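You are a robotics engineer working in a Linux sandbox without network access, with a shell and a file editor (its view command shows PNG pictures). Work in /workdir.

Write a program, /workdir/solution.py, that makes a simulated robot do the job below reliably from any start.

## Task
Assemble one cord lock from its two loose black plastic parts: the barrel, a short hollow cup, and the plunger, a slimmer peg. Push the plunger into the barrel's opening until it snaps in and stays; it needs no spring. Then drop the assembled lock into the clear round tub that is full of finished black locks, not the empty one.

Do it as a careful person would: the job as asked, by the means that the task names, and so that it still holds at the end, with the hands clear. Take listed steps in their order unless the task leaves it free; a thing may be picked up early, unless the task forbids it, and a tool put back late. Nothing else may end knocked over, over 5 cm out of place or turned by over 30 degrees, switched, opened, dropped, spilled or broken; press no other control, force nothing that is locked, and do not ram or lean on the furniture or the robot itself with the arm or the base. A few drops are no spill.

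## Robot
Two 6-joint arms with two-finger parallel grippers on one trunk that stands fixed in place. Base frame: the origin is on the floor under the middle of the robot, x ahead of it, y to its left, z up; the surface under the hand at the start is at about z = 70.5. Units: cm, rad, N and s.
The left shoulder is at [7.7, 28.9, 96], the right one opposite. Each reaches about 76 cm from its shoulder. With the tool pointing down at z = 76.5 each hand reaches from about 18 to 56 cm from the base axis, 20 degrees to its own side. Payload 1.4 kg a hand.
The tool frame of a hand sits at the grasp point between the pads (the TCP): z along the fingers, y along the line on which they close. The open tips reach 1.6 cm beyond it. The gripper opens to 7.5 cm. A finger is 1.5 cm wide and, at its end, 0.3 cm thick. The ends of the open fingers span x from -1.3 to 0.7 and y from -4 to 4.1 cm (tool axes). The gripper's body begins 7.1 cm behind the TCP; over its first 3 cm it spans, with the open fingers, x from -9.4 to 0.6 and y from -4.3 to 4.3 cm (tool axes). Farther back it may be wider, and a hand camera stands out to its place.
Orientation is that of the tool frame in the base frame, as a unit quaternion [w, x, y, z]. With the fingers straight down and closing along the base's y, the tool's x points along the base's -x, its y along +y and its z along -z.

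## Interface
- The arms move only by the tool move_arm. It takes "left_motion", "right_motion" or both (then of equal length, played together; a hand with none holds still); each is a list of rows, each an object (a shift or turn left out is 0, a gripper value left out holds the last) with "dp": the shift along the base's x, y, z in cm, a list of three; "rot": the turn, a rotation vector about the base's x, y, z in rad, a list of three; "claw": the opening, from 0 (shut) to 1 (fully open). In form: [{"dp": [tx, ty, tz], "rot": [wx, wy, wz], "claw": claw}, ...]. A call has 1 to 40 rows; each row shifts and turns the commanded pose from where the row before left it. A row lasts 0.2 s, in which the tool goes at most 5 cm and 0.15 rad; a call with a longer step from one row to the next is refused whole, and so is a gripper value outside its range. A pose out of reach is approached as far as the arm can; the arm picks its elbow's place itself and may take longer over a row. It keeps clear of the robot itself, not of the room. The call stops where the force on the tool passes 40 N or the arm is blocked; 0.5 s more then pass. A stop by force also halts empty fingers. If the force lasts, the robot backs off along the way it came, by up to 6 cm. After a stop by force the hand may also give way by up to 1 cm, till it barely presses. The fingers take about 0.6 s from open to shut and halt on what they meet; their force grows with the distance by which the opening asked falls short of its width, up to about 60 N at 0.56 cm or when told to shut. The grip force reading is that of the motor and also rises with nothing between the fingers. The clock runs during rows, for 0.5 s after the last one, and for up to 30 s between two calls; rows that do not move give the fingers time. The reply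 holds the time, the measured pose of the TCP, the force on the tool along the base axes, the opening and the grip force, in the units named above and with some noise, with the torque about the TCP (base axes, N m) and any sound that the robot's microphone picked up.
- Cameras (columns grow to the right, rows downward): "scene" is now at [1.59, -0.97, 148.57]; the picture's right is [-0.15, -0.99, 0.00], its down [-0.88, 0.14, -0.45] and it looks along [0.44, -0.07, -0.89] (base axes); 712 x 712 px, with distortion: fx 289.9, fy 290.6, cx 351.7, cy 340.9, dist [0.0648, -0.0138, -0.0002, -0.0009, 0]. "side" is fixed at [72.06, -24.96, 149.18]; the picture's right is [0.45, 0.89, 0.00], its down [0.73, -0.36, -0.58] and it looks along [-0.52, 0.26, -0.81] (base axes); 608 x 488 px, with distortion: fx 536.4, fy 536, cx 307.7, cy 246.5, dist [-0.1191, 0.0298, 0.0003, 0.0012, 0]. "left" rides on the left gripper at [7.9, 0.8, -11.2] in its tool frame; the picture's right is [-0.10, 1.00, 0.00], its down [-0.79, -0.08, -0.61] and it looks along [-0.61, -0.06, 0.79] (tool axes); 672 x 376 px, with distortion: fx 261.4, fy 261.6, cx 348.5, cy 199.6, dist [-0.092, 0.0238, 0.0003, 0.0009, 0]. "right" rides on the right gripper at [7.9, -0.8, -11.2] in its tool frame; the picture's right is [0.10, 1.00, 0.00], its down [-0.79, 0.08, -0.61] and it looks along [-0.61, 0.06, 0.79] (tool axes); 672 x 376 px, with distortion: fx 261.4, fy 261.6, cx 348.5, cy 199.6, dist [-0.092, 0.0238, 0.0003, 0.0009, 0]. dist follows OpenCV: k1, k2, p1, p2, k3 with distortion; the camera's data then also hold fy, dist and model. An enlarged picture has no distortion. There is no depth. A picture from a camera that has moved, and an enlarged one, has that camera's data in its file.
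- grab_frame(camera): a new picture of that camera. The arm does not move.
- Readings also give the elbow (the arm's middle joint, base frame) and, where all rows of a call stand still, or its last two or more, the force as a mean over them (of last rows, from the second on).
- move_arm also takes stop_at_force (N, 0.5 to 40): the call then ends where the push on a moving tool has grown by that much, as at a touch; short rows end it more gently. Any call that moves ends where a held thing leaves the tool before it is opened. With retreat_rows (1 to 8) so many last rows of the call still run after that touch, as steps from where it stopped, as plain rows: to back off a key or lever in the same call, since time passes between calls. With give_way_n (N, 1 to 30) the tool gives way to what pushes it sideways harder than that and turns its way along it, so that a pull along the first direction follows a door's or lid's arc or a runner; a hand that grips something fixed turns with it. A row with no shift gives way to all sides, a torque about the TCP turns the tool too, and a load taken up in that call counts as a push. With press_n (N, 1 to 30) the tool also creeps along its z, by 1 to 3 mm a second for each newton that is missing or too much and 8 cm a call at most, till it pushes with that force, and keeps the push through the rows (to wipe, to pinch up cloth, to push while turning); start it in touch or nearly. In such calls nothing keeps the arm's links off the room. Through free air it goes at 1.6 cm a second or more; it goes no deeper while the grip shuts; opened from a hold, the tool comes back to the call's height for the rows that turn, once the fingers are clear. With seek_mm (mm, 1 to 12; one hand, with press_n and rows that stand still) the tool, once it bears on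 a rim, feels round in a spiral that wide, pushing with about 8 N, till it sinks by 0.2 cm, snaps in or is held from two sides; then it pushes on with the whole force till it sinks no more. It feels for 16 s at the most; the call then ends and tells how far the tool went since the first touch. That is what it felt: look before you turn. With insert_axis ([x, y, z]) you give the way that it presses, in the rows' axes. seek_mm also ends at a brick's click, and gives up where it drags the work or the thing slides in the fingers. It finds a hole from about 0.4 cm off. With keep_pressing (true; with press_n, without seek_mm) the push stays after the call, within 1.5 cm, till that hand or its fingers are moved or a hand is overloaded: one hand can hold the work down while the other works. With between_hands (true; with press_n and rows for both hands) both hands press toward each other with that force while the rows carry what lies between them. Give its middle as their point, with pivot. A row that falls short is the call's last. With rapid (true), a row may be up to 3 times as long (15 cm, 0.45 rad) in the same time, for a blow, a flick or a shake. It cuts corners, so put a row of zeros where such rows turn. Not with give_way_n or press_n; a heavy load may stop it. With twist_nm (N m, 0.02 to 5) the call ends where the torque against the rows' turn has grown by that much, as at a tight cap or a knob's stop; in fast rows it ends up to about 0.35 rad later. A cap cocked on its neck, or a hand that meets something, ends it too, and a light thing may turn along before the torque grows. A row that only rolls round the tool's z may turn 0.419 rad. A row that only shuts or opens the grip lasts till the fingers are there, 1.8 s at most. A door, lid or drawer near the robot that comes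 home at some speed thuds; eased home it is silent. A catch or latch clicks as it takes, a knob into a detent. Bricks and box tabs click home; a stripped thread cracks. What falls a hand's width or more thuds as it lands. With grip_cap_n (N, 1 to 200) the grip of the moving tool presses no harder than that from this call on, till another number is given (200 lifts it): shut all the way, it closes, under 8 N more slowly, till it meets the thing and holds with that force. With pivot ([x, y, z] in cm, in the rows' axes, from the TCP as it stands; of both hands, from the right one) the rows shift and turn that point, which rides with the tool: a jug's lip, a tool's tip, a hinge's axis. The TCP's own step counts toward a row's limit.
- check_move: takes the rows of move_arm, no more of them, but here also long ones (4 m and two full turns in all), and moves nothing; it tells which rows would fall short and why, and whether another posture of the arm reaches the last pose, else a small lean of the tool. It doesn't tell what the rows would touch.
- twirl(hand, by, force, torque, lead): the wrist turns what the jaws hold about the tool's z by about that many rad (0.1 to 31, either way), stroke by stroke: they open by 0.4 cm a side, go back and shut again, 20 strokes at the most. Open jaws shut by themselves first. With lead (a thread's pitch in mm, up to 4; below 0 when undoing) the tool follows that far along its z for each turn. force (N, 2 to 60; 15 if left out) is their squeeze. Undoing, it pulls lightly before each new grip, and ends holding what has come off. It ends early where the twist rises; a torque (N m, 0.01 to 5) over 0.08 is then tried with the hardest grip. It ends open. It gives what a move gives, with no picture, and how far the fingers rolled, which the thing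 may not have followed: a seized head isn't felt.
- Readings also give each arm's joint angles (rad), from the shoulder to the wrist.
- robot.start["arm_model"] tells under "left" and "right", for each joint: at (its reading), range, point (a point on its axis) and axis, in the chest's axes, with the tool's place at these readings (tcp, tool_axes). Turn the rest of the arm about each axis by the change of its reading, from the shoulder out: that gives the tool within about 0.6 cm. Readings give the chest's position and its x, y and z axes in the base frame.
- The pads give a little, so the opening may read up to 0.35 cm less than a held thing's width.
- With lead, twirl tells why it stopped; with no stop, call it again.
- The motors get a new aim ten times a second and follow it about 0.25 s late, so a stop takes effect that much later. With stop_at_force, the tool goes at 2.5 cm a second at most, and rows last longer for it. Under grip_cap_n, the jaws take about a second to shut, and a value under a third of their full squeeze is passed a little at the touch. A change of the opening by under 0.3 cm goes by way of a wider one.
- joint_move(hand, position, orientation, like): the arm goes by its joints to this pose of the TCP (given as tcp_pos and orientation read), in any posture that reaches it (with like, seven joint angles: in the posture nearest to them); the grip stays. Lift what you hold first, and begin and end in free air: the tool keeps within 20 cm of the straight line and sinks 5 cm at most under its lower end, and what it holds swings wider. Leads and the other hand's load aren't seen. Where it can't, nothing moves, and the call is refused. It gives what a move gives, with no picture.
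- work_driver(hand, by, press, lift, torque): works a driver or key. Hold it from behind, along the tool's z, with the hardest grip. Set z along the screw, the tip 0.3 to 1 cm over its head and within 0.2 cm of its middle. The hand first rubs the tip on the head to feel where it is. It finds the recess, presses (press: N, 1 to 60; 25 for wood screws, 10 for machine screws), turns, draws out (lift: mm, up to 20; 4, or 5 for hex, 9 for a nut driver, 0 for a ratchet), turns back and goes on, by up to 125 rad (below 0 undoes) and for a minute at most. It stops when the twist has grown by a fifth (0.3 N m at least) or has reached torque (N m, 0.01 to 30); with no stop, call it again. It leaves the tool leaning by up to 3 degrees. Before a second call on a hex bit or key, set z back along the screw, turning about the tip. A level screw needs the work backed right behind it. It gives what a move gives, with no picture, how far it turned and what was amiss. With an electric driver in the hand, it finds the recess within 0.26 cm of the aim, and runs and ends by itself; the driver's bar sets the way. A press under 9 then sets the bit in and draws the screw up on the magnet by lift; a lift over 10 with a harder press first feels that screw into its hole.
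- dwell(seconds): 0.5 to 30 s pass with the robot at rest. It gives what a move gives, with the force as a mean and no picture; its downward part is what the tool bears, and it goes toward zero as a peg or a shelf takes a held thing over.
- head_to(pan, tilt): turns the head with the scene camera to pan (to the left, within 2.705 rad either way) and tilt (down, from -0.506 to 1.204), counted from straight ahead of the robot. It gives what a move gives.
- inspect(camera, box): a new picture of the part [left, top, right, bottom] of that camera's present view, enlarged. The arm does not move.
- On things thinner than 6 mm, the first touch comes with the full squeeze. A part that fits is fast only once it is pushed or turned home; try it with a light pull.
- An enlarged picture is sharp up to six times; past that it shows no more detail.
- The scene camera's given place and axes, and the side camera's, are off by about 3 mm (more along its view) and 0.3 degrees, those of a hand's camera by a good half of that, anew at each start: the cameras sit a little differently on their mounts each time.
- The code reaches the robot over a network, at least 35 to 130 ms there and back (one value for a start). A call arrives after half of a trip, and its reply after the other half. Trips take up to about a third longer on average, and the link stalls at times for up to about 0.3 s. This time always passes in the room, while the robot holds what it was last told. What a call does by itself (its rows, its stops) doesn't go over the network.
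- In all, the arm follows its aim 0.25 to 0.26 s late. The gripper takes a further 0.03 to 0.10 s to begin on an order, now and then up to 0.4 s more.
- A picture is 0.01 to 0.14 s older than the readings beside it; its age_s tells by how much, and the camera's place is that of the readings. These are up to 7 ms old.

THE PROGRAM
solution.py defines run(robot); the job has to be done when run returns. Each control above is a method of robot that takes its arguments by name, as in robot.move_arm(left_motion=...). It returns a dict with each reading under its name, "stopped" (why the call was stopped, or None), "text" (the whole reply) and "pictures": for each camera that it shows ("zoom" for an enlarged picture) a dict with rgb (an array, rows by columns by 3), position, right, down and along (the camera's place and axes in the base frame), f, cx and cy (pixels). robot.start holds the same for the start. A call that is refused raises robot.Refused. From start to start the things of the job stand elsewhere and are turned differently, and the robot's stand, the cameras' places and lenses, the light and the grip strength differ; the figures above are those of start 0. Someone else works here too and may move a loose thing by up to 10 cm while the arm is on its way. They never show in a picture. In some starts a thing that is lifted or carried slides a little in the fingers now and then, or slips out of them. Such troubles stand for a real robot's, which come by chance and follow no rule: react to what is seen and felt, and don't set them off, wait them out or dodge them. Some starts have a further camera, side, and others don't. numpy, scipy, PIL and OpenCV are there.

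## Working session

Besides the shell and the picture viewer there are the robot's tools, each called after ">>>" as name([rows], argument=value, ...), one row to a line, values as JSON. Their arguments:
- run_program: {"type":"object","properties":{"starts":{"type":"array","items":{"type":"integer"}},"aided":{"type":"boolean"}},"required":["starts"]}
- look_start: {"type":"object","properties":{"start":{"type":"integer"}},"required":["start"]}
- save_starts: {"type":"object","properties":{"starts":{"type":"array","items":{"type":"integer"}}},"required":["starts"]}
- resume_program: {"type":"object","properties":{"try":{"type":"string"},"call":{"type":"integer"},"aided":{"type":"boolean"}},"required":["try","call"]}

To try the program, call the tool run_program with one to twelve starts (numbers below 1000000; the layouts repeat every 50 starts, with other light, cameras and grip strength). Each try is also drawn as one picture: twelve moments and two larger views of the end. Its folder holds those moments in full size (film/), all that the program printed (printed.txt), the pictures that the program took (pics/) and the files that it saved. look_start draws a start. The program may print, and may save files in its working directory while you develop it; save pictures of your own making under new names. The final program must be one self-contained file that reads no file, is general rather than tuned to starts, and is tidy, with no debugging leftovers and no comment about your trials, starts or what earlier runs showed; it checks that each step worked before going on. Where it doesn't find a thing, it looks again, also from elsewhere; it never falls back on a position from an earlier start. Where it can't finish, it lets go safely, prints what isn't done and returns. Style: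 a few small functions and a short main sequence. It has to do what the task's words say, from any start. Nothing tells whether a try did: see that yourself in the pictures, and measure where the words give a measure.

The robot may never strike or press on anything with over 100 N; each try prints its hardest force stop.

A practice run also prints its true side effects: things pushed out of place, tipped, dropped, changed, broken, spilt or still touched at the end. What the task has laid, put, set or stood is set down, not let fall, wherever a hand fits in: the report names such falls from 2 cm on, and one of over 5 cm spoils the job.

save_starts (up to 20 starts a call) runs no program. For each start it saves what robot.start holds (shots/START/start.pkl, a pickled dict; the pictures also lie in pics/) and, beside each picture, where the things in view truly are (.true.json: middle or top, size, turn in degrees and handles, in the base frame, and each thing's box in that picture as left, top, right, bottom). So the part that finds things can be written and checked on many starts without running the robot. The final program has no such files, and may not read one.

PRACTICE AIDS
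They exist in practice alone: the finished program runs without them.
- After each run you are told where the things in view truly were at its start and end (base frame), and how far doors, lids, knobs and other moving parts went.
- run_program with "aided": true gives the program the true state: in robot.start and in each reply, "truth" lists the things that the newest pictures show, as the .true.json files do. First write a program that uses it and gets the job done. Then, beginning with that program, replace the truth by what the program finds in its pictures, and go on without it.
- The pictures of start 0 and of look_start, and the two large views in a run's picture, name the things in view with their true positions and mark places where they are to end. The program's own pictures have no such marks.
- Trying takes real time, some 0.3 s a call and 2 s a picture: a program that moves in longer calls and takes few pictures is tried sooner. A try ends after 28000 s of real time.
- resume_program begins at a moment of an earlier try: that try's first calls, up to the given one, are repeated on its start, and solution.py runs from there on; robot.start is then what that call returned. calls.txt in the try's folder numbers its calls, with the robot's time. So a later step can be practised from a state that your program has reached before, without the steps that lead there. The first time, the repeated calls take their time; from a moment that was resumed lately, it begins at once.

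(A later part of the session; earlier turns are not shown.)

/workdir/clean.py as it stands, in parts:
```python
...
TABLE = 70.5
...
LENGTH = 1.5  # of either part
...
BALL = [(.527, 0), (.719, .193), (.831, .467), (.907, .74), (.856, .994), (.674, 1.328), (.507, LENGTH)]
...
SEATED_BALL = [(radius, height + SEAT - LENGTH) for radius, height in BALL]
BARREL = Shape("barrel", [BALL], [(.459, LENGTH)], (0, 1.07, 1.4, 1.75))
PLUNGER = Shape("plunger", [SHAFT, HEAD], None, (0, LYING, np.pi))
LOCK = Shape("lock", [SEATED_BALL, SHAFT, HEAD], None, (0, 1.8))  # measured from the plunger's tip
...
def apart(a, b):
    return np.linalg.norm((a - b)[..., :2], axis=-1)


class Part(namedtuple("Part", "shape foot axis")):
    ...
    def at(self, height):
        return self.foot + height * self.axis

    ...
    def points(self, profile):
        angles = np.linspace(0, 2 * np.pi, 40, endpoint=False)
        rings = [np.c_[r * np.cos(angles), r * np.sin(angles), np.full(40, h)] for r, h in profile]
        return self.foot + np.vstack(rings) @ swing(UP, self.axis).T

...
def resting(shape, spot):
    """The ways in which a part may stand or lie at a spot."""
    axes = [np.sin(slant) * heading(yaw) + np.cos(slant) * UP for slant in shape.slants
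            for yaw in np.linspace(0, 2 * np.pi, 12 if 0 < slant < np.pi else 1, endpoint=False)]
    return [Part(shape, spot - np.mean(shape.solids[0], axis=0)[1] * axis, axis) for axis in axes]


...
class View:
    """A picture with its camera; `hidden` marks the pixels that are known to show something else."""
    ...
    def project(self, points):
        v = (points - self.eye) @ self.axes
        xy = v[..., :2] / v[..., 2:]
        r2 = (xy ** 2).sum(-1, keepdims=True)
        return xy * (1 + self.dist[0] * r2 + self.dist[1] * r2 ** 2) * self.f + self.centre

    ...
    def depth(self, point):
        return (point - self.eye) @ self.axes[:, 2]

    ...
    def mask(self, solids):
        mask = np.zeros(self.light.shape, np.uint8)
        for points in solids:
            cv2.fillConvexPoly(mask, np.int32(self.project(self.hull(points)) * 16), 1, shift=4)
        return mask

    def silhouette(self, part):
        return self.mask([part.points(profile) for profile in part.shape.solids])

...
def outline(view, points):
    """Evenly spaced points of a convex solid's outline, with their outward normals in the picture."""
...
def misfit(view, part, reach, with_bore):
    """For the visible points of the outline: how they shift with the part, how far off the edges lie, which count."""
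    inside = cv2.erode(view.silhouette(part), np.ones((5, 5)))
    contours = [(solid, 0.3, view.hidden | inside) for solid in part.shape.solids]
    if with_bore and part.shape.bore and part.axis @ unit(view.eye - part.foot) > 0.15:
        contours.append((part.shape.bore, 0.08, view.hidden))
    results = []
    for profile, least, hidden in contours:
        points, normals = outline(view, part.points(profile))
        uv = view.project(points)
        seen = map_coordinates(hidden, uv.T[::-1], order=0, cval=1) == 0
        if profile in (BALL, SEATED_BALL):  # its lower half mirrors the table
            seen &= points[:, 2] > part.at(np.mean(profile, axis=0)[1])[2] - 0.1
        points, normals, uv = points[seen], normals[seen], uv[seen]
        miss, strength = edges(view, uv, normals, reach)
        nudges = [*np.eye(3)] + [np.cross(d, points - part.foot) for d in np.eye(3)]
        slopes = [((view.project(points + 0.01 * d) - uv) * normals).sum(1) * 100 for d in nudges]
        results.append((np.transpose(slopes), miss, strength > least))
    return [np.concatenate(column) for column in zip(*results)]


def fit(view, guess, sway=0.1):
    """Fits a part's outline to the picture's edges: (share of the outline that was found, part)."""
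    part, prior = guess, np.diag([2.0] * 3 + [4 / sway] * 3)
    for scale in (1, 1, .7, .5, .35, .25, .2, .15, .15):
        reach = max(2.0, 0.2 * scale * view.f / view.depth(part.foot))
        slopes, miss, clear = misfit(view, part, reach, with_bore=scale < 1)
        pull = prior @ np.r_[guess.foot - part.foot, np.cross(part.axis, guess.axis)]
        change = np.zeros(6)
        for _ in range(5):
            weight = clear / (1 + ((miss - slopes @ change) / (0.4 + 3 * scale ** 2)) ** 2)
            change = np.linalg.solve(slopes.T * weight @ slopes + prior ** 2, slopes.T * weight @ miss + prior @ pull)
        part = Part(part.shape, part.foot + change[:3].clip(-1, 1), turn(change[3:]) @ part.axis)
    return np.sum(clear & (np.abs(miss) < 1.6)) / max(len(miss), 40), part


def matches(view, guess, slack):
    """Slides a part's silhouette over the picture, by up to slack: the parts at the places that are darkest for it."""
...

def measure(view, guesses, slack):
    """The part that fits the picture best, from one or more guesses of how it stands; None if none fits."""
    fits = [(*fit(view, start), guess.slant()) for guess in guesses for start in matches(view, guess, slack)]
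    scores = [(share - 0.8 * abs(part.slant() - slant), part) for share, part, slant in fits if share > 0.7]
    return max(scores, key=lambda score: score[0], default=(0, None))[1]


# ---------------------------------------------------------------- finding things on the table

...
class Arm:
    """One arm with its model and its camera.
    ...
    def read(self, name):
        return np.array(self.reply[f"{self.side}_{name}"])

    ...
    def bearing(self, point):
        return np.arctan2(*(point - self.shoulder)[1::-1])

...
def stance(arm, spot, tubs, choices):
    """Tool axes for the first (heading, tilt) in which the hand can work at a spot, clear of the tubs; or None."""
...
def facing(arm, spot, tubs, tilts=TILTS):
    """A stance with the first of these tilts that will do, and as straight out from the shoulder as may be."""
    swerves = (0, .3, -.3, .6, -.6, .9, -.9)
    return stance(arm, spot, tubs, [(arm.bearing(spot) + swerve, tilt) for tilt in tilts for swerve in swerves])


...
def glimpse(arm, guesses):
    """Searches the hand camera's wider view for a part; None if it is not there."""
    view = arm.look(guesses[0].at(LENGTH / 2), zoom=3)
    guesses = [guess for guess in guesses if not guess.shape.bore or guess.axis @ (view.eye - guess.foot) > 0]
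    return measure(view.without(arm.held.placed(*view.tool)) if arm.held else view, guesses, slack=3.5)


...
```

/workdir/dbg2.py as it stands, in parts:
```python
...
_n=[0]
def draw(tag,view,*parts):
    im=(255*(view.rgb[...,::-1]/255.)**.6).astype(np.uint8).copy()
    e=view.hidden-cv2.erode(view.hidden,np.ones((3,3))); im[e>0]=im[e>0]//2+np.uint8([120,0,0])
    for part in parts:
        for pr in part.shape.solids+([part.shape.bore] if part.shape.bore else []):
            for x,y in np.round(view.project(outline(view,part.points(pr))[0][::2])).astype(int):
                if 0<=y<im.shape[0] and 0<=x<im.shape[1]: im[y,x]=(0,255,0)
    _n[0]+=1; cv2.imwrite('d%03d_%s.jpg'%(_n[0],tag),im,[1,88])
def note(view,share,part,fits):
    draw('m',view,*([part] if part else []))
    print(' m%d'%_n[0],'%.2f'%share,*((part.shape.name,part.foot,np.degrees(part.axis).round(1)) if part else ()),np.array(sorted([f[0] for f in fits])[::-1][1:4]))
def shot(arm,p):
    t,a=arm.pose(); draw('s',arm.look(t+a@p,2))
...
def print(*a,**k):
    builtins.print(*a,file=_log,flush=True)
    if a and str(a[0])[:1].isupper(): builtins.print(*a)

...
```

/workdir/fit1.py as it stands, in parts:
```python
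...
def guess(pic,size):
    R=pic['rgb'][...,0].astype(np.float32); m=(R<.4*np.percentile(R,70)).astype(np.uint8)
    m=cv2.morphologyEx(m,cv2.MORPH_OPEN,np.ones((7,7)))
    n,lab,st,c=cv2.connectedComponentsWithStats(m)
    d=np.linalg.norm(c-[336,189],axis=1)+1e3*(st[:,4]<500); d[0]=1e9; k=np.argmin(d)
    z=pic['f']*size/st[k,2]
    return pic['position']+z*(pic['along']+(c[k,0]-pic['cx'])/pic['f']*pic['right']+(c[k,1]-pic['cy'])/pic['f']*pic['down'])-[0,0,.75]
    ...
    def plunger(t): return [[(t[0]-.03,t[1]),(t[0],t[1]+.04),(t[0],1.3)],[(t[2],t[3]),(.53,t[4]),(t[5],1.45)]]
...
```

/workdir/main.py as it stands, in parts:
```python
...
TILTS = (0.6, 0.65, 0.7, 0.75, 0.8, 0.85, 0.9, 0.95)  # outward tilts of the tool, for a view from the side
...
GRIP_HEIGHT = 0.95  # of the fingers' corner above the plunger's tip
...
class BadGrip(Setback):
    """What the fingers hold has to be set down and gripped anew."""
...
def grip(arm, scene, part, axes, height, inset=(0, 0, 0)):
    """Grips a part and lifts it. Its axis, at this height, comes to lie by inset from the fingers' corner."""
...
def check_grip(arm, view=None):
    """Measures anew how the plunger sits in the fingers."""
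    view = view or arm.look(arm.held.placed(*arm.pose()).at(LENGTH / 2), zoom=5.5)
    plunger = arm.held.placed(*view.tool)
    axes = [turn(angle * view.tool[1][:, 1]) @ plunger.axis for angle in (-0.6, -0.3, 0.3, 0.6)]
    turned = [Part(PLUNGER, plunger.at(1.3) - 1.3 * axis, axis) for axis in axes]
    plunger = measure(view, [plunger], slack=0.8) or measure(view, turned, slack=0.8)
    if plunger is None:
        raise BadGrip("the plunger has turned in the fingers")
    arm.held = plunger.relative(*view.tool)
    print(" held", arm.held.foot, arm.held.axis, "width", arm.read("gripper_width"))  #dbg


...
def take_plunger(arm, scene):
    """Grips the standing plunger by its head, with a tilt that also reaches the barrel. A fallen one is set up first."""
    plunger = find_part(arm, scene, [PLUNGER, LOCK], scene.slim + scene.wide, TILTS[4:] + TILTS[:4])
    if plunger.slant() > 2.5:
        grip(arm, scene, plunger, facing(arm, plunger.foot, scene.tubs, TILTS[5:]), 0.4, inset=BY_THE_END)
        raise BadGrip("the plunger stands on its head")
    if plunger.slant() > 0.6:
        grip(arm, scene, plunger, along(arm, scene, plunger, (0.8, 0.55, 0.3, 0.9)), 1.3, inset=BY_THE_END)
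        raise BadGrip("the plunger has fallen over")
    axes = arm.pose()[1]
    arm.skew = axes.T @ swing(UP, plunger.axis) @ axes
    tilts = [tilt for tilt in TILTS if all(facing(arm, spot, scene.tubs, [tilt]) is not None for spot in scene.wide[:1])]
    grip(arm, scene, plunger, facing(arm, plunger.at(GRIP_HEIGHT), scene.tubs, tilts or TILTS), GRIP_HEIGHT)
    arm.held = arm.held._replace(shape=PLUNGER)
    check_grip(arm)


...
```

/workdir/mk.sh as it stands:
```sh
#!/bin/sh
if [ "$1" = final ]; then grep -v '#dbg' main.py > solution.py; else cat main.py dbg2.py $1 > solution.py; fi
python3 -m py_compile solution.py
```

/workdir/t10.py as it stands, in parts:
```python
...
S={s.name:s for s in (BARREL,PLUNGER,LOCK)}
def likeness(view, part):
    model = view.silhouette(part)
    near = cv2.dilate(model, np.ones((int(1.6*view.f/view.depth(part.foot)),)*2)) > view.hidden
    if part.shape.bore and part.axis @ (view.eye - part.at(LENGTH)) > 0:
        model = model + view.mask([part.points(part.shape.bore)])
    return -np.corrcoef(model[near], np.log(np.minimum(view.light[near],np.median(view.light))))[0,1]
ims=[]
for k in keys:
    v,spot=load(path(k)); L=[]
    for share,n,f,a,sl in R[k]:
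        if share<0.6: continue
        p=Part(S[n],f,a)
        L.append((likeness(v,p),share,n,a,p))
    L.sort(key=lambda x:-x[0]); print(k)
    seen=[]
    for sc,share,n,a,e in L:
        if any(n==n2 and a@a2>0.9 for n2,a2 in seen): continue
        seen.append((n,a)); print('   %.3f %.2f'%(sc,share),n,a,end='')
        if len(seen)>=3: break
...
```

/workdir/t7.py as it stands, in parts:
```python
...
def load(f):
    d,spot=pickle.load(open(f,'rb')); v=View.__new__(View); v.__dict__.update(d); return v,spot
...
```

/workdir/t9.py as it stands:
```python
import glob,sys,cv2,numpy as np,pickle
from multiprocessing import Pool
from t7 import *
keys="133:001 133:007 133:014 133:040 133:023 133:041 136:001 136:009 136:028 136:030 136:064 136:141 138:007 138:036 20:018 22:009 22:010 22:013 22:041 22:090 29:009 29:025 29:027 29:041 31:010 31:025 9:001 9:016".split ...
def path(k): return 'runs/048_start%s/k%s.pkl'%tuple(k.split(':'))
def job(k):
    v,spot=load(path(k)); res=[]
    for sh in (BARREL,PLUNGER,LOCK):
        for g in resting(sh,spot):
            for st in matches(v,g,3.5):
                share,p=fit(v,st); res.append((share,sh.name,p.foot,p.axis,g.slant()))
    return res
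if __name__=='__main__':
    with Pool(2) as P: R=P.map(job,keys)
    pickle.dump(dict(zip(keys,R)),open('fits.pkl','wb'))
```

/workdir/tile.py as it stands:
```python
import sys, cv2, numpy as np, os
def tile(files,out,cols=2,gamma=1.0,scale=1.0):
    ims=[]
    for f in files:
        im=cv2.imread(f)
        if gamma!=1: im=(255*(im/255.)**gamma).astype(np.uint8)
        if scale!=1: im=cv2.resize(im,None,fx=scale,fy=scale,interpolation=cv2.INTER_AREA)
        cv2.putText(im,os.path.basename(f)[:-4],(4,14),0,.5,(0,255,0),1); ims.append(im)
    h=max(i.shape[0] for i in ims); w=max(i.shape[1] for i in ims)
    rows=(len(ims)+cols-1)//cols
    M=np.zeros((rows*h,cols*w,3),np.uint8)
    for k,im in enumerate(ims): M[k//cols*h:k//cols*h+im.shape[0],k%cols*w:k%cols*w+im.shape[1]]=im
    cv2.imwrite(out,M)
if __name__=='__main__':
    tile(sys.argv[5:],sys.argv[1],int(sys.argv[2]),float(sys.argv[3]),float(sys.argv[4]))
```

View /workdir/v/a.png

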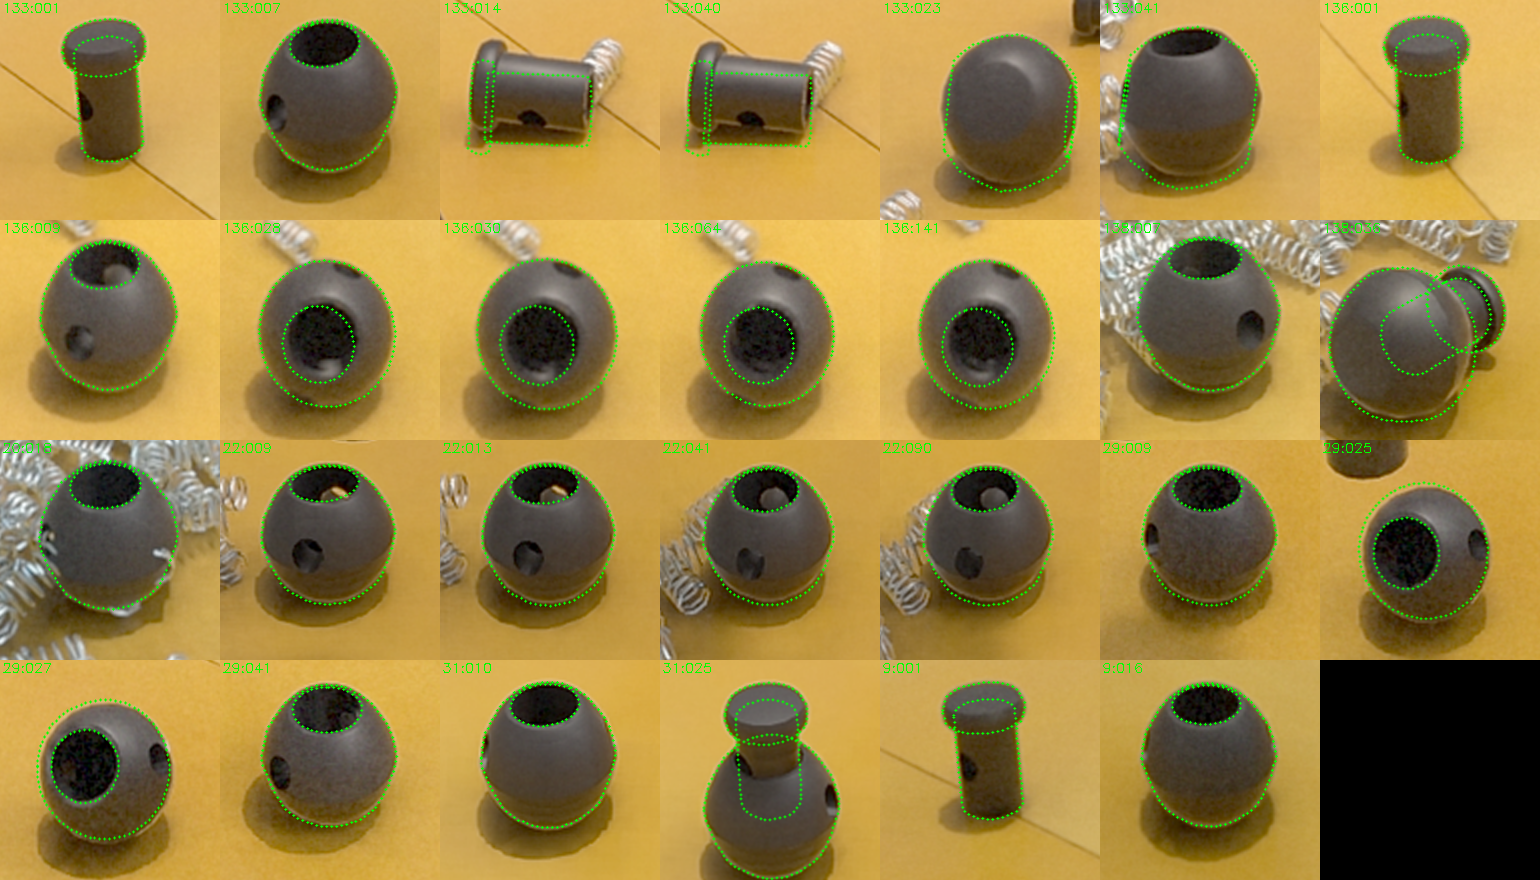

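```bash
cd /workdir && sed -n 1,200p runs/048_start133/log.txt | grep -v '^spot' | sed -n 22,60p; ls runs/048_start133/pics | head -50 | tr '\n' ' '; python3 tile.py v/a.png 3 1 0.75 runs/048_start133/d01[4-9]_*.jpg
```

```text
entry ahead 0.603 radial 0.016 side 0.037 calls 20 [ 0.98 -0.05  2.48]
 m12 0.98 barrel [51.13  8.96 69.26] [ 3.6 -0.9 57.2] []
depth 0.683 far -0.252 aside 0.009 share 0.57 angle 15.2 [-0. -0.  0.]
Trying again: the fingers are empty.
 m14 0.81 plunger [60.46  0.71 69.63] [28.6 49.1  6.9] []
 m15 0.71 plunger [60.77  1.47 70.71] [27.4 49.9  6.6] []
 m16 0.50 plunger [60.91  1.55 70.68] [24.7 51.4  5.7] []
Trying again: the part has gone from under the fingers.
 m17 0.79 plunger [60.49  0.7  69.58] [28.7 49.1  7.1] []
 m18 0.68 plunger [60.71  1.42 70.56] [27.6 49.7  6.8] []
Trying again: the part has gone from under the fingers.
 m19 0.76 plunger [60.43  0.7  69.62] [28.5 49.3  6.7] [0.71]
 m20 0.69 plunger [60.78  1.33 70.6 ] [28.1 49.5  6.9] []
Trying again: the part has gone from under the fingers.
 m21 0.82 plunger [60.44  0.68 69.63] [28.4 49.2  7. ] []
 m22 0.66 plunger [60.75  1.27 70.64] [28.2 49.4  6.7] []
Trying again: the part has gone from under the fingers.
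 m23 0.97 lock [58.75  4.37 69.85] [ 48.5 -28.5 -11. ] [0.96 0.83 0.82]
 m24 1.00 lock [59.19  4.51 70.12] [ 48.5 -28.3 -11.2] []
 m25 0.88 lock [59.32  4.48 70.21] [ 48.6 -28.1 -11.2] []
grip miss [ 0.8  -0.17 -0.08] calls 52
 m26 0.83 lock [59.27  4.54 70.22] [ 48.7 -28.  -11.1] []
grip miss [-0.04  0.2  -0.03] calls 56
 m27 0.83 lock [59.25  4.45 70.28] [ 48.8 -27.9 -10.9] []
grip miss [ 0.06 -0.05  0.09] calls 73
Trying again: the fingers are empty.
 m28 0.77 plunger [60.39  0.72 69.62] [28.9 49.1  6.1] []
 m29 0.66 plunger [60.76  1.21 70.6 ] [28.5 49.3  6. ] []
Trying again: the part has gone from under the fingers.
 m30 0.76 plunger [60.36  0.72 69.66] [29.  49.   6.3] []
 m31 0.71 plunger [60.72  1.41 70.66] [27.9 49.6  6.5] []
 m32 0.49 plunger [60.99  1.59 70.69] [25.2 51.1  5.8] []
Trying again: the part has gone from under the fingers.
 m33 0.77 plunger [60.33  0.73 69.65] [29.  49.   6.2] []
 m34 0.57 plunger [60.81  1.21 70.55] [28.6 49.3  5.8] []
Trying again: the part has gone from under the fingers.
 m35 0.77 plunger [60.29  0.77 69.7 ] [28.9 49.1  6.1] [0.7]
 m36 0.73 plunger [60.74  1.38 70.62] [27.7 49.8  6. ] []
 m37 0.50 plunger [60.95  1.49 70.62] [24.3 51.7  4.8] []
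000_left.json 000_left.png 000_right.json 000_right.png 000_scene.json 000_scene.png 000_side.json 000_side.png 005_zoom.json 005_zoom.png 007_scene.json 007_scene.png 008_zoom.json 008_zoom.png 011_zoom.json 011_zoom.png 013_zoom.json 013_zoom.png 017_zoom.json 017_zoom.png 024_zoom.json 024_zoom.png 027_zoom.json 027_zoom.png 028_zoom.json 028_zoom.png 031_zoom.json 031_zoom.png 034_zoom.json 034_zoom.png 039_zoom.json 039_zoom.png 048_zoom.json 048_zoom.png 056_scene.json 056_scene.png 057_zoom.json 057_zoom.png 060_zoom.json 060_zoom.png 063_zoom.json 063_zoom.png 066_zoom.json 066_zoom.png 070_scene.json 070_scene.png 071_zoom.json 071_zoom.png 074_zoom.json 074_zoom.png 
```

View /workdir/v/a.png

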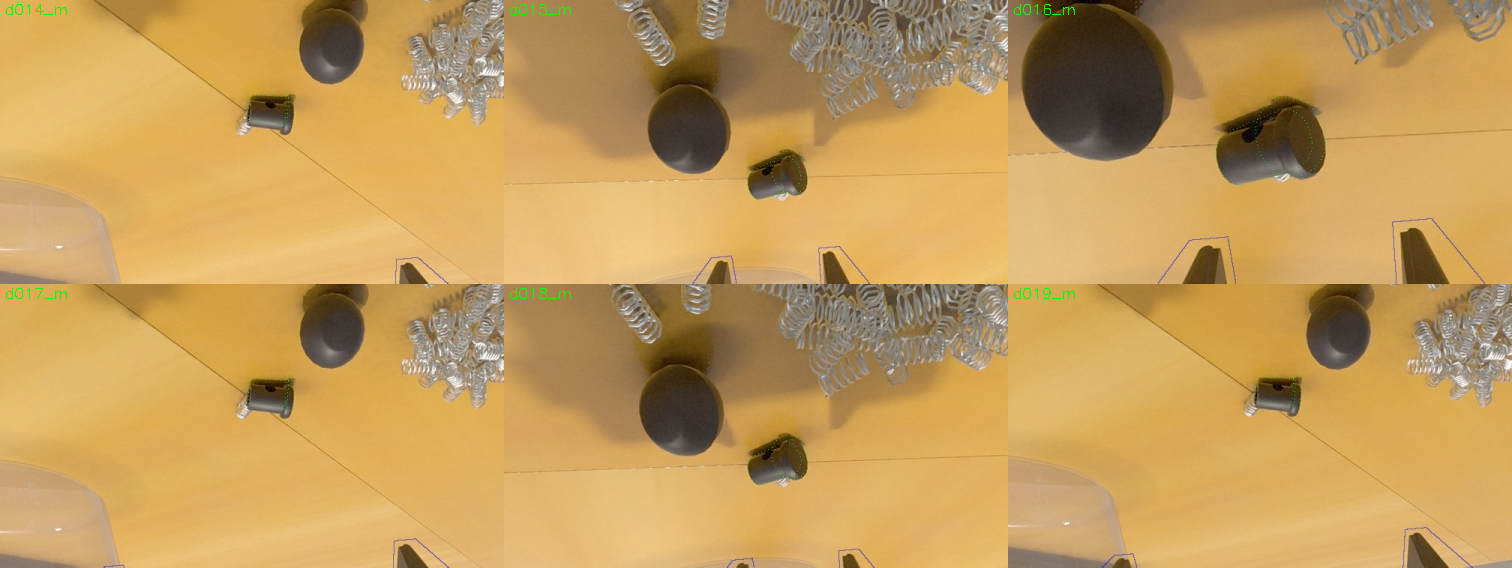

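```bash
cd /workdir && cp main.py main_v5.py && python3 - <<'E'
s=open('main.py').read()
s=s.replace('''        if profile in (BALL, SEATED_BALL):  # its lower half mirrors the table
            seen &=''','''        if profile in (BALL, SEATED_BALL) or (profile is not part.shape.bore and abs(part.axis[2]) < 0.3):
            seen &=''')
s=s.replace('''np.mean(profile, axis=0)[1])[2] - 0.1
''','''np.mean(profile, axis=0)[1])[2] - 0.1  # an underside is lost in mirroring and shadow
''')
s=s.replace("np.diag([2.0] * 3 + [4 / sway] * 3)","np.diag([2, 2, 2, 4 / sway, 4 / sway, 1 / sway])")
old=s[s.index('def measure('):s.index('# ---------------------------------------------------------------- finding things')]
new='''def likeness(view, part):
    """How well the picture's darkness agrees with a part's black body and its still blacker bore."""
    model = view.silhouette(part)
    near = cv2.dilate(model, np.ones((int(1.6 * view.f / view.depth(part.foot)),) * 2)) > view.hidden
    if part.shape.bore and part.axis @ (view.eye - part.at(LENGTH)) > 0:
        model = model + view.mask([part.points(part.shape.bore)])
    return -np.corrcoef(model[near], np.log(np.minimum(view.light[near], np.median(view.light))))[0, 1]


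def measure(view, guesses, slack):
    """The part that fits the picture best, from one or more guesses of how it stands; None if none fits."""
    fits = [fit(view, start) for guess in guesses for start in matches(view, guess, slack)]
    scores = [(likeness(view, part) + 0.15 * share + 0.04 * part.axis[2], part) for share, part in fits if share > 0.7]
    note(view, fits, scores)  #dbg
    return max(scores, key=lambda score: score[0], default=(0, None))[1]


'''
s=s.replace(old,new)
s=s.replace('''    guesses = [guess for guess in guesses if not guess.shape.bore or guess.axis @ (view.eye - guess.foot) > 0]
''','')
open('main.py','w').write(s)
d=open('dbg2.py').read()
old=d[d.index('def note('):d.index('def shot(')]
d=d.replace(old,'''def note(view,fits,scores):
    sc,part=max(scores or fits,key=lambda f:f[0],default=(0,None))
    share=[s for s,p in fits if p is part]
    draw('m',view,*([part] if part else []))
    other=[s for s,p in scores if p.shape is not part.shape or p.axis@part.axis<.85]
    print(' m%d'%_n[0],'%.2f'%(share[0] if share else 0),*((part.shape.name,part.foot,np.degrees(part.axis).round(1)) if part else ()),'score %.3f'%sc,'margin %.3f'%(sc-max(other)) if other else '')
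''')
open('dbg2.py','w').write(d)
E
./mk.sh final && cp solution.py clean.py && ./mk.sh
cat > t11.py <<'E'
from t9 import *
import json
def pic(f):
    j=json.load(open(f+'.json')); j['rgb']=cv2.imread(f+'.png')[...,::-1]; return View(j)
def tilep(v,p,k,W=220):
    Z=min(2,70*v.depth(p.foot)/v.f)
    im=cv2.resize((255*(v.rgb[...,::-1]/255.)**.55).astype(np.uint8),None,fx=Z,fy=Z,interpolation=cv2.INTER_CUBIC)
    for pr in p.shape.solids+([p.shape.bore] if p.shape.bore else []):
        for x,y in np.round((v.project(outline(v,p.points(pr))[0])+.5)*Z-.5).astype(int): cv2.circle(im,(x,y),1,(0,255,0),-1)
    im=cv2.getRectSubPix(im,(W,W),tuple(map(float,v.project(p.at(.5))*Z)))[::-1,::-1].copy(); cv2.putText(im,k,(2,12),0,.45,(0,255,0),1); return im
def sheet(ims,c=7):
    while len(ims)%c: ims.append(ims[0]*0)
    cv2.imwrite('v/a.png',np.vstack([np.hstack(ims[i:i+c]) for i in range(0,len(ims),c)]))
def job2(k):
    v,spot=load(path(k))
    fits=[fit(v,st) for sh in (BARREL,PLUNGER,LOCK) for g in resting(sh,spot) for st in matches(v,g,3.5)]
    L=sorted([(likeness(v,p)+.15*s+.04*p.axis[2],s,p) for s,p in fits if s>.7],key=lambda x:-x[0])
    if not L: return k,None
    b=L[0][2]; o=[x for x in L if x[2].shape is not b.shape or x[2].axis@b.axis<.85][:1]
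    return k+''.join('   %.3f %.2f %s %s %s'%(x[0],x[1],x[2].shape.name,x[2].at(.75),x[2].axis) for x in L[:1]+o),tilep(v,b,k)
if __name__=='__main__':
    with Pool(2) as P: R=P.map(job2,keys)
    for t,_ in R: print(t)
    ims=[im for _,im in R if im is not None]
    v,spot=load(path('133:014')); p=measure(v,resting(PLUNGER,spot),3.5)
    for f,sl in (('063',3.5),('066',1.2)):
        v=pic('runs/048_start133/pics/%s_zoom'%f); p=measure(v,[p],sl); print(f,p and (fit(v,p)[0],p.at(.75),p.axis)); ims.append(tilep(v,p,f))
    sheet(ims,8)
E
python3 t11.py
```

```text
133:001   1.122 1.00 plunger [60.01  0.02 69.74] [0.02 0.   1.  ]   1.004 0.96 plunger [59.8   0.16 69.98] [ 0.85 -0.51  0.1 ]
133:007   1.087 1.00 barrel [51.28  8.81 69.78] [ 0.05 -0.01  1.  ]   1.023 1.00 barrel [51.1   8.9  69.92] [ 0.78 -0.41  0.47]
133:014   0.972 0.83 plunger [60.6   1.46 69.85] [0.58 0.81 0.11]   0.920 0.84 plunger [60.43  1.57 70.26] [-0.99 -0.02  0.1 ]
133:040   0.968 0.98 plunger [61.    1.17 69.75] [0.63 0.77 0.11]   0.930 0.84 plunger [60.37  1.59 70.19] [-0.99 -0.04  0.09]
133:023   0.922 1.00 barrel [58.42  4.56 70.  ] [0.88 0.01 0.48]   0.921 1.00 barrel [58.48  4.54 69.97] [ 0.48 -0.74  0.48]
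133:041   1.071 1.00 barrel [57.27  6.82 69.72] [ 0.05 -0.01  1.  ]   1.045 1.00 barrel [56.98  6.96 69.84] [ 0.73 -0.49  0.48]
136:001   1.127 1.00 plunger [59.99  5.21 69.86] [ 0.01 -0.03  1.  ]   1.015 0.92 plunger [59.76  5.32 70.09] [ 0.87 -0.49  0.1 ]
136:009   1.067 1.00 barrel [44.54 20.88 69.91] [ 0.03 -0.03  1.  ]   1.028 1.00 barrel [44.28 20.96 70.11] [ 0.79 -0.39  0.48]
136:028   1.056 0.90 barrel [44.43 20.73 69.97] [-0.81  0.28  0.51]   0.990 1.00 barrel [43.98 20.85 70.33] [ 0.75 -0.46  0.48]
136:030   1.062 0.93 barrel [44.42 20.78 70.01] [-0.81  0.28  0.51]   0.986 1.00 barrel [44.03 20.89 70.33] [ 0.77 -0.43  0.48]
136:064   1.073 0.98 barrel [44.42 20.74 69.95] [-0.81  0.28  0.51]   0.988 1.00 barrel [43.98 20.87 70.31] [ 0.76 -0.44  0.48]
136:141   1.065 0.93 barrel [43.79 21.12 69.98] [-0.82  0.27  0.51]   0.987 1.00 barrel [43.36 21.24 70.34] [ 0.76 -0.45  0.48]
138:007   1.040 1.00 barrel [56.83  7.18 70.89] [ 0.01 -0.    1.  ]   0.994 1.00 barrel [56.77  7.22 70.91] [ 0.75 -0.45  0.48]
138:036   0.909 1.00 lock [54.09 10.98 70.8 ] [ 0.37 -0.9  -0.23]   0.842 0.88 lock [53.66 12.23 70.53] [-0.58  0.79 -0.22]
20:018   1.032 1.00 barrel [60.72  8.01 70.97] [0.01 0.   1.  ]   0.948 1.00 barrel [60.59  8.07 71.06] [ 0.77 -0.42  0.48]
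22:009   1.046 0.96 barrel [60.41 -1.22 72.43] [-0.02 -0.    1.  ]   1.013 1.00 barrel [60.2  -1.09 72.56] [ 0.51 -0.71  0.48]
22:010   0.960 1.00 lock [61.5  -1.99 71.79] [ 0.92 -0.27 -0.27]
22:013   1.055 1.00 barrel [60.24 -1.38 72.37] [-0.02 -0.    1.  ]   1.011 1.00 barrel [60.17 -1.34 72.41] [ 0.75 -0.45  0.48]
22:041   1.031 1.00 barrel [60.96 -1.6  72.34] [-0.02 -0.01  1.  ]   0.982 1.00 barrel [60.86 -1.54 72.43] [ 0.77 -0.43  0.47]
22:090   1.045 1.00 barrel [60.89 -1.53 72.43] [-0.02 -0.01  1.  ]   0.992 0.98 barrel [60.83 -1.5  72.47] [ 0.78 -0.41  0.48]
29:009   1.091 1.00 barrel [44.15  2.74 72.27] [0.01 0.03 1.  ]   1.012 1.00 barrel [44.13  2.75 72.28] [ 0.75 -0.45  0.48]
29:025   1.068 1.00 barrel [44.19  2.15 72.1 ] [-0.3   0.79  0.54]   0.970 1.00 barrel [44.04  2.29 72.22] [ 0.44 -0.76  0.47]
29:027   1.066 1.00 barrel [44.09  2.24 72.24] [-0.28  0.79  0.55]   0.966 1.00 barrel [43.99  2.34 72.3 ] [ 0.43 -0.77  0.48]
29:041   1.090 0.99 barrel [40.44 29.55 71.95] [-0.03  0.03  1.  ]   1.025 1.00 barrel [40.37 29.55 71.99] [ 0.88 -0.02  0.47]
31:010   1.087 1.00 barrel [48.64  4.72 70.19] [ 0.03 -0.02  1.  ]   1.017 1.00 barrel [48.45  4.83 70.33] [ 0.75 -0.45  0.48]
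31:025   1.068 0.99 lock [48.42  5.19 71.12] [ 0.02 -0.02  1.  ]   0.938 0.77 barrel [48.3   5.27 70.37] [ 0.76 -0.43  0.48]
9:001   1.117 1.00 plunger [59.77 -5.89 71.32] [0.02 0.02 1.  ]   0.950 0.84 plunger [59.16 -5.45 71.76] [ 0.83 -0.55  0.1 ]
9:016   1.071 1.00 barrel [36.22  8.81 71.07] [0.03 0.01 1.  ]   1.010 1.00 barrel [36.01  8.97 71.22] [ 0.76 -0.45  0.48]
063 (np.float64(0.98), array([61.38,  1.08, 70.39]), array([0.62, 0.78, 0.1 ]))
066 (np.float64(1.0), array([61.51,  0.84, 70.31]), array([0.69, 0.72, 0.06]))
```

View /workdir/v/a.png

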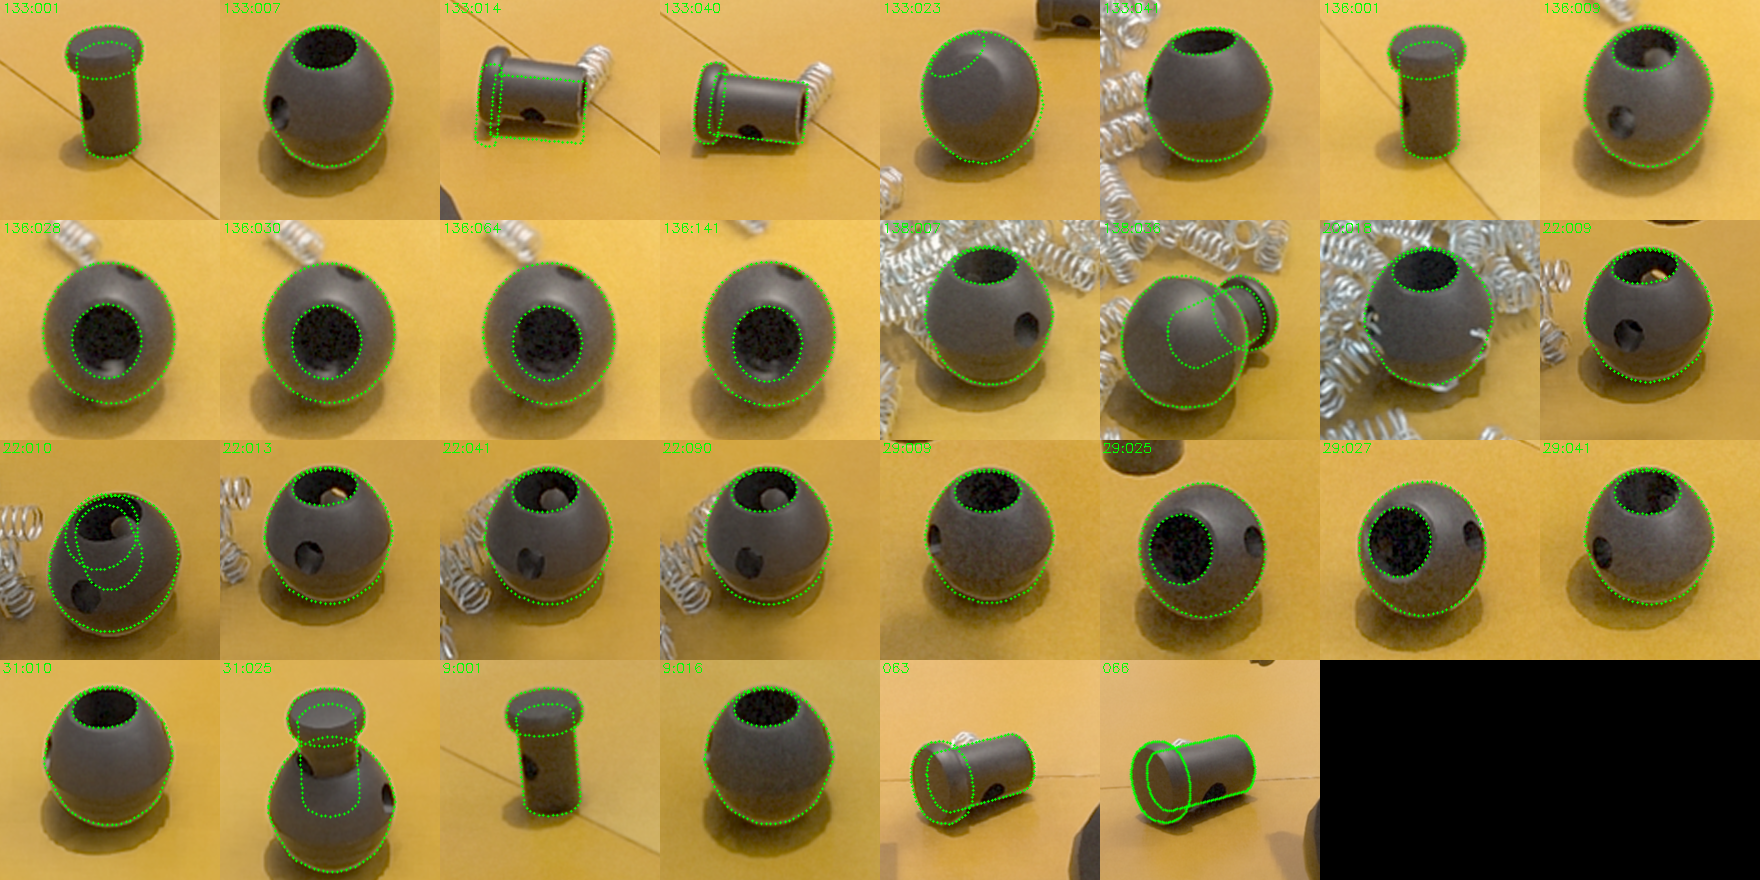

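```bash
cd /workdir && ls shots | tr '\n' ' '; python3 -c "
import json;L=json.load(open('layouts.json'));print(type(L),len(L));print(list(L.items())[0] if isinstance(L,dict) else L[0])"; cat off.py | head -30; grep -n "held\|lean\|Try\|Set" runs/048_start22/log.txt | head -40
```

```text
0 1 10 11 12 13 14 15 16 17 18 19 2 20 21 22 23 24 25 26 27 28 29 3 30 31 32 33 34 35 36 37 38 39 4 5 6 7 8 9 <class 'dict'> 39
('0', {'B': [37.7, 8.3], 'P': [54.5, 0.0], 'U': [35.5, -17.6]})
import json,glob,cv2,numpy as np
from main import *
import main
main.note=lambda *a:None
np.set_printoptions(precision=3,suppress=True,linewidth=200)
def load(f):
    d=json.load(open(f[:-4]+'.json')); d['rgb']=cv2.imread(f)[...,::-1].copy(); return View(d)
def big(view,parts,box=None,k=4,g=.6):
    im=(255*(view.rgb[...,::-1]/255.)**g).astype(np.uint8)
    c=view.project(parts[0].at(.75)).astype(int); r=box or 110
    x0,y0=max(c[0]-r,0),max(c[1]-r,0)
    im=cv2.resize(im[y0:y0+2*r,x0:x0+2*r],None,fx=k,fy=k,interpolation=cv2.INTER_CUBIC)
    for part in parts:
        for pr in part.shape.solids+([part.shape.bore] if part.shape.bore else []):
            for x,y in (view.project(outline(view,part.points(pr))[0][::2])-[x0,y0]+.5)*k-.5:
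                cv2.circle(im,(int(round(x)),int(round(y))),1,(0,255,0),-1)
    out=np.zeros((2*r*k,2*r*k,3),np.uint8); out[:im.shape[0],:im.shape[1]]=im
    return out
17: held [1.16 0.05 2.37] [-0.6  -0.01 -0.8 ] width 0.94
19: held [1.17 0.05 2.36] [-0.61 -0.01 -0.79] width 0.94
22:Trying again: no barrel is to be seen within reach.
28: held [1.17 0.05 2.35] [-0.61 -0.01 -0.79] width 0.94
30:lean 0.3
33: held [1.16 0.04 2.36] [-0.61 -0.01 -0.79] width 0.94
37: held [1.21 0.05 2.29] [-0.61 -0.01 -0.79] width 0.94
41: held [1.18 0.05 2.34] [-0.61 -0.01 -0.79] width 0.94
45: held [1.17 0.04 2.35] [-0.62 -0.01 -0.79] width 0.94
49: held [1.18 0.05 2.34] [-0.62 -0.01 -0.79] width 0.94
61:Set down [ 0.67  2.14 -0.8 ] 0.6665060326085097 [42.15 27.3  71.5 ] [ 0.63  0.01 -0.78]
63:Trying again: the plunger has turned in the fingers.
76: held [1.1  0.05 2.51] [-0.51 -0.01 -0.86] width 0.94
78: held [1.1  0.05 2.51] [-0.52 -0.01 -0.86] width 0.94
80:Set down [ 0.54  2.01 -0.93] 0.543963420454951 [48.75 33.6  71.5 ] [ 0.53  0.01 -0.85]
82:Trying again: the barrel is out of reach with this grip.
95: held [0.92 0.05 2.51] [-0.52 -0.01 -0.86] width 0.94
97: held [0.92 0.05 2.52] [-0.52 -0.01 -0.85] width 0.94
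99:Set down [ 0.55  2.02 -0.92] 0.549909284412692 [40.65 24.6  71.5 ] [ 0.54  0.02 -0.84]
101:Trying again: the barrel is out of reach with this grip.
118: held [1.15 0.05 2.55] [-0.52 -0.01 -0.85] width 0.93
120: held [1.15 0.05 2.56] [-0.53 -0.01 -0.85] width 0.93
122:Set down [ 0.56  2.03 -0.91] 0.558994375121816 [48.9 31.8 71.5] [ 0.55  0.01 -0.84]
124:Trying again: the barrel is out of reach with this grip.
139: held [1.19 0.06 2.44] [-0.52 -0.01 -0.85] width 0.93
141: held [1.19 0.06 2.45] [-0.53 -0.02 -0.85] width 0.93
143:Set down [ 0.56  2.03 -0.91] 0.5611881862391233 [40.2  24.15 71.5 ] [ 0.55  0.01 -0.84]
145:Trying again: the barrel is out of reach with this grip.
158: held [1.   0.   2.51] [-0.52  0.02 -0.85] width 0.92
160: held [1.   0.01 2.5 ] [-0.53  0.02 -0.85] width 0.92
162:Set down [ 0.55  2.02 -0.92] 0.5536014441636103 [48.9  31.35 71.5 ] [ 0.53  0.12 -0.84]
164:Trying again: the barrel is out of reach with this grip.
179: held [1.16 0.05 2.49] [-0.52 -0.01 -0.85] width 0.94
181: held [1.17 0.06 2.48] [-0.53 -0.01 -0.85] width 0.94
183:Set down [ 0.56  2.03 -0.91] 0.5586159678880658 [39.9  24.15 71.5 ] [ 0.54  0.02 -0.84]
185:Trying again: the barrel is out of reach with this grip.
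196: held [1.28 0.03 2.53] [-0.52  0.   -0.86] width 0.94
198: held [1.29 0.04 2.51] [-0.52 -0.   -0.86] width 0.94
200:Set down [ 0.54  2.01 -0.93] 0.5428555888744837 [48.9 31.2 71.5] [ 0.53  0.01 -0.85]
202:Trying again: the barrel is out of reach with this grip.
```

```bash
cd /workdir && cat > t12.py <<'E'
import pickle,json,numpy as np
from clean import *
class R: start=pickle.load(open('shots/0/start.pkl','rb'))
arm=Arm(R,'left')
L=json.load(open('layouts.json'))
T=np.arange(0.35,1.11,0.05)
print(' '*40,''.join('%d'%(round(t*10)%10) if k%2 else ' ' for k,t in enumerate(T)))
for k,l in sorted(L.items(),key=lambda kl:apart(np.r_[kl[1]['B'],0],arm.shoulder)):
    row=[]
    for key in 'BP':
        s=np.r_[l[key],TABLE+.9]; tub=[np.r_[l['U'],77]]
        row.append(''.join('#' if stance(arm,s,tub,[(arm.bearing(s),t)]) is not None else '+' if facing(arm,s,tub,[t]) is not None else '.' for t in T))
    print(('%2s %s %s %.0f'%(k,l['B'],l['P'],apart(np.r_[l['B'],0],arm.shoulder))).ljust(40),*row)
E
python3 t12.py
```

```text
                                          4 5 6 7 8 9 0 1
19 [33.2, 17.6] [54.5, 0.0] 30           ###########+++++ .###############
 9 [36.0, 9.6] [59.5, -5.0] 36           ##############++ ......##########
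12 [34.3, 6.9] [59.5, 0.0] 37            ##############++ ....############
 4 [36.3, 8.5] [54.5, 0.0] 37            ##############++ .###############
21 [38.1, 10.9] [54.5, -5.0] 37          ##############++ ...#############
17 [42.4, 20.0] [59.5, 0.0] 38           ##############++ ....############
 0 [37.7, 8.3] [54.5, 0.0] 38            ##############++ .###############
 2 [43.3, 19.8] [64.5, 5.0] 39           ###############+ ......##########
35 [41.9, 15.2] [59.5, 0.0] 39           ###############+ ....############
36 [44.3, 20.6] [59.5, 5.0] 39           ###############+ ..##############
24 [44.4, 19.3] [64.5, 0.0] 40           ###############+ ........########
28 [38.1, 3.6] [59.5, 0.0] 42            ################ ....############
 7 [46.5, 16.9] [59.5, -5.0] 43          ################ ......##########
34 [47.7, 15.4] [54.5, 0.0] 44           ################ .###############
29 [44.0, 4.3] [54.5, 0.0] 46            ################ .###############
13 [53.2, 26.4] [59.5, 5.0] 47           ################ ..##############
 5 [47.0, 4.2] [54.5, -5.0] 48           ################ ...#############
30 [47.1, 4.1] [59.5, 5.0] 49            ################ ..##############
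10 [46.5, 2.6] [54.5, 0.0] 49            ################ .###############
31 [48.1, 4.9] [59.5, 0.0] 49            ################ ....############
33 [50.9, 8.6] [59.5, 0.0] 50            ################ ....############
11 [51.2, 7.7] [59.5, 0.0] 50            ################ ....############
 6 [52.2, 9.8] [64.5, 0.0] 50            ################ ........########
26 [48.7, 2.5] [59.5, 0.0] 51            ################ ....############
23 [51.6, 7.4] [59.5, -5.0] 51           ################ ......##########
18 [50.8, 5.6] [64.5, 5.0] 51            ################ ......##########
 8 [55.1, 14.3] [64.5, 0.0] 52           ################ ........########
32 [53.3, 5.0] [59.5, 0.0] 53            ################ ....############
14 [55.9, 10.3] [54.5, 5.0] 54           ################ ################
16 [44.7, -7.4] [59.5, -5.0] 54          ################ ......##########
38 [56.5, 7.3] [59.5, -5.0] 55           ################ ......##########
15 [55.2, 2.4] [59.5, 0.0] 56            ################ ....############
27 [55.4, 1.5] [64.5, 0.0] 57            .############### ........########
39 [60.4, 10.7] [59.5, 0.0] 58           .############### ....############
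20 [60.2, 8.4] [59.5, 0.0] 58            ..############## ....############
25 [61.2, 9.1] [59.5, -5.0] 59           ..############## ......##########
37 [65.2, 15.0] [64.5, 0.0] 61           ....############ ........########
22 [59.8, 0.0] [59.5, -5.0] 62           ....############ ......##########
 1 [66.6, 3.7] [64.5, -5.0] 66           ........######## ..........######
```

```bash
cd /workdir && python3 - <<'E'
s=open('main.py').read()
old=s[s.index("    tilts = [tilt for tilt in TILTS if all(facing("):s.index("    arm.held = arm.held._replace(shape=PLUNGER)")]
new='''    tilts = [tilt for tilt in TILTS if all(facing(arm, spot, scene.tubs, [tilt - 0.15]) is not None for spot in scene.wide[:1])]
    grip(arm, scene, plunger, facing(arm, plunger.at(GRIP_HEIGHT), scene.tubs, tilts or TILTS[::-1]), GRIP_HEIGHT)
'''
s=s.replace(old,new)
s=s.replace('''    if plunger is None:
        raise BadGrip("the plunger has turned in the fingers")''','''    if plunger is None or plunger.shape is not PLUNGER:
        raise BadGrip("the plunger is not where it should be in the fingers")''')
open('main.py','w').write(s)
E
grep -v "^grip miss\|^ m\|entry\|held" runs/048_start138/log.txt; cat runs/048_start138/printed.txt | tail -12; ls runs/048_start138 runs/048_start138/film | tr '\n' ' '
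```

```text
FAULT ['lock:8']
tip [ 0.14 -0.08 -0.21] 0.0018629073911514138
spot [59.55 -4.35 71.25] core -1.31 flank -0.44 around 0.02
spot [57.    7.95 71.25] core -1.55 flank -1.48 around -0.62
lean 0.27577525411534787
depth 0.647 far -0.214 aside 0.008 share 0.57 angle 11.9 [-0.01 -0.    0.01]
depth 0.606 far -0.100 aside 0.011 share 0.57 angle 0.6 [-0.01 -0.01  0.02]
heard snap 91.5
pressed 6 [-0.5 -0.2  5.5] True
depth 0.697 far -0.047 aside -0.002 share 0.55 angle 0.2 [-0.01  0.    0.01]
Trying again: the fingers are empty.
spot [54.   12.3  71.25] core -1.48 flank -1.40 around -0.24
tubs again [] [ 42.  -23.7  77.1]
release [ 40.91 -22.34  77.12] 70.2691555504922
Done: the lock is in the tub of finished locks.
FAULT ['lock:8']
Trying again: the fingers are empty.
Done: the lock is in the tub of finished locks.
runs/048_start138: calls.txt d001_m.jpg d002_m.jpg d003_m.jpg d004_m.jpg d005_m.jpg d006_m.jpg d007_m.jpg d008_m.jpg d009_m.jpg d010_m.jpg d011_m.jpg d012_m.jpg d013_m.jpg d014_m.jpg d015_m.jpg d016_m.jpg d017_m.jpg d018_m.jpg d019_m.jpg d020_m.jpg d021_m.jpg d022_m.jpg d023_m.jpg d024_m.jpg d025_m.jpg d026_m.jpg d027_m.jpg d028_m.jpg d029_m.jpg d030_m.jpg d031_d.jpg d032_m.jpg d033_d.jpg d034_m.jpg d035_d.jpg d036_m.jpg d037_m.jpg d038_m.jpg d039_m.jpg d040_s.jpg film film.png k001.pkl k007.pkl k036.pkl log.txt pics printed.txt solution.py  runs/048_start138/film: 00_0s.png 01_10s.png 02_28s.png 03_39s.png 04_55s.png 05_67s.png 06_83s.png 07_95s.png 08_113s.png 09_126s.png 10_149s.png 11_156s.png 
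```

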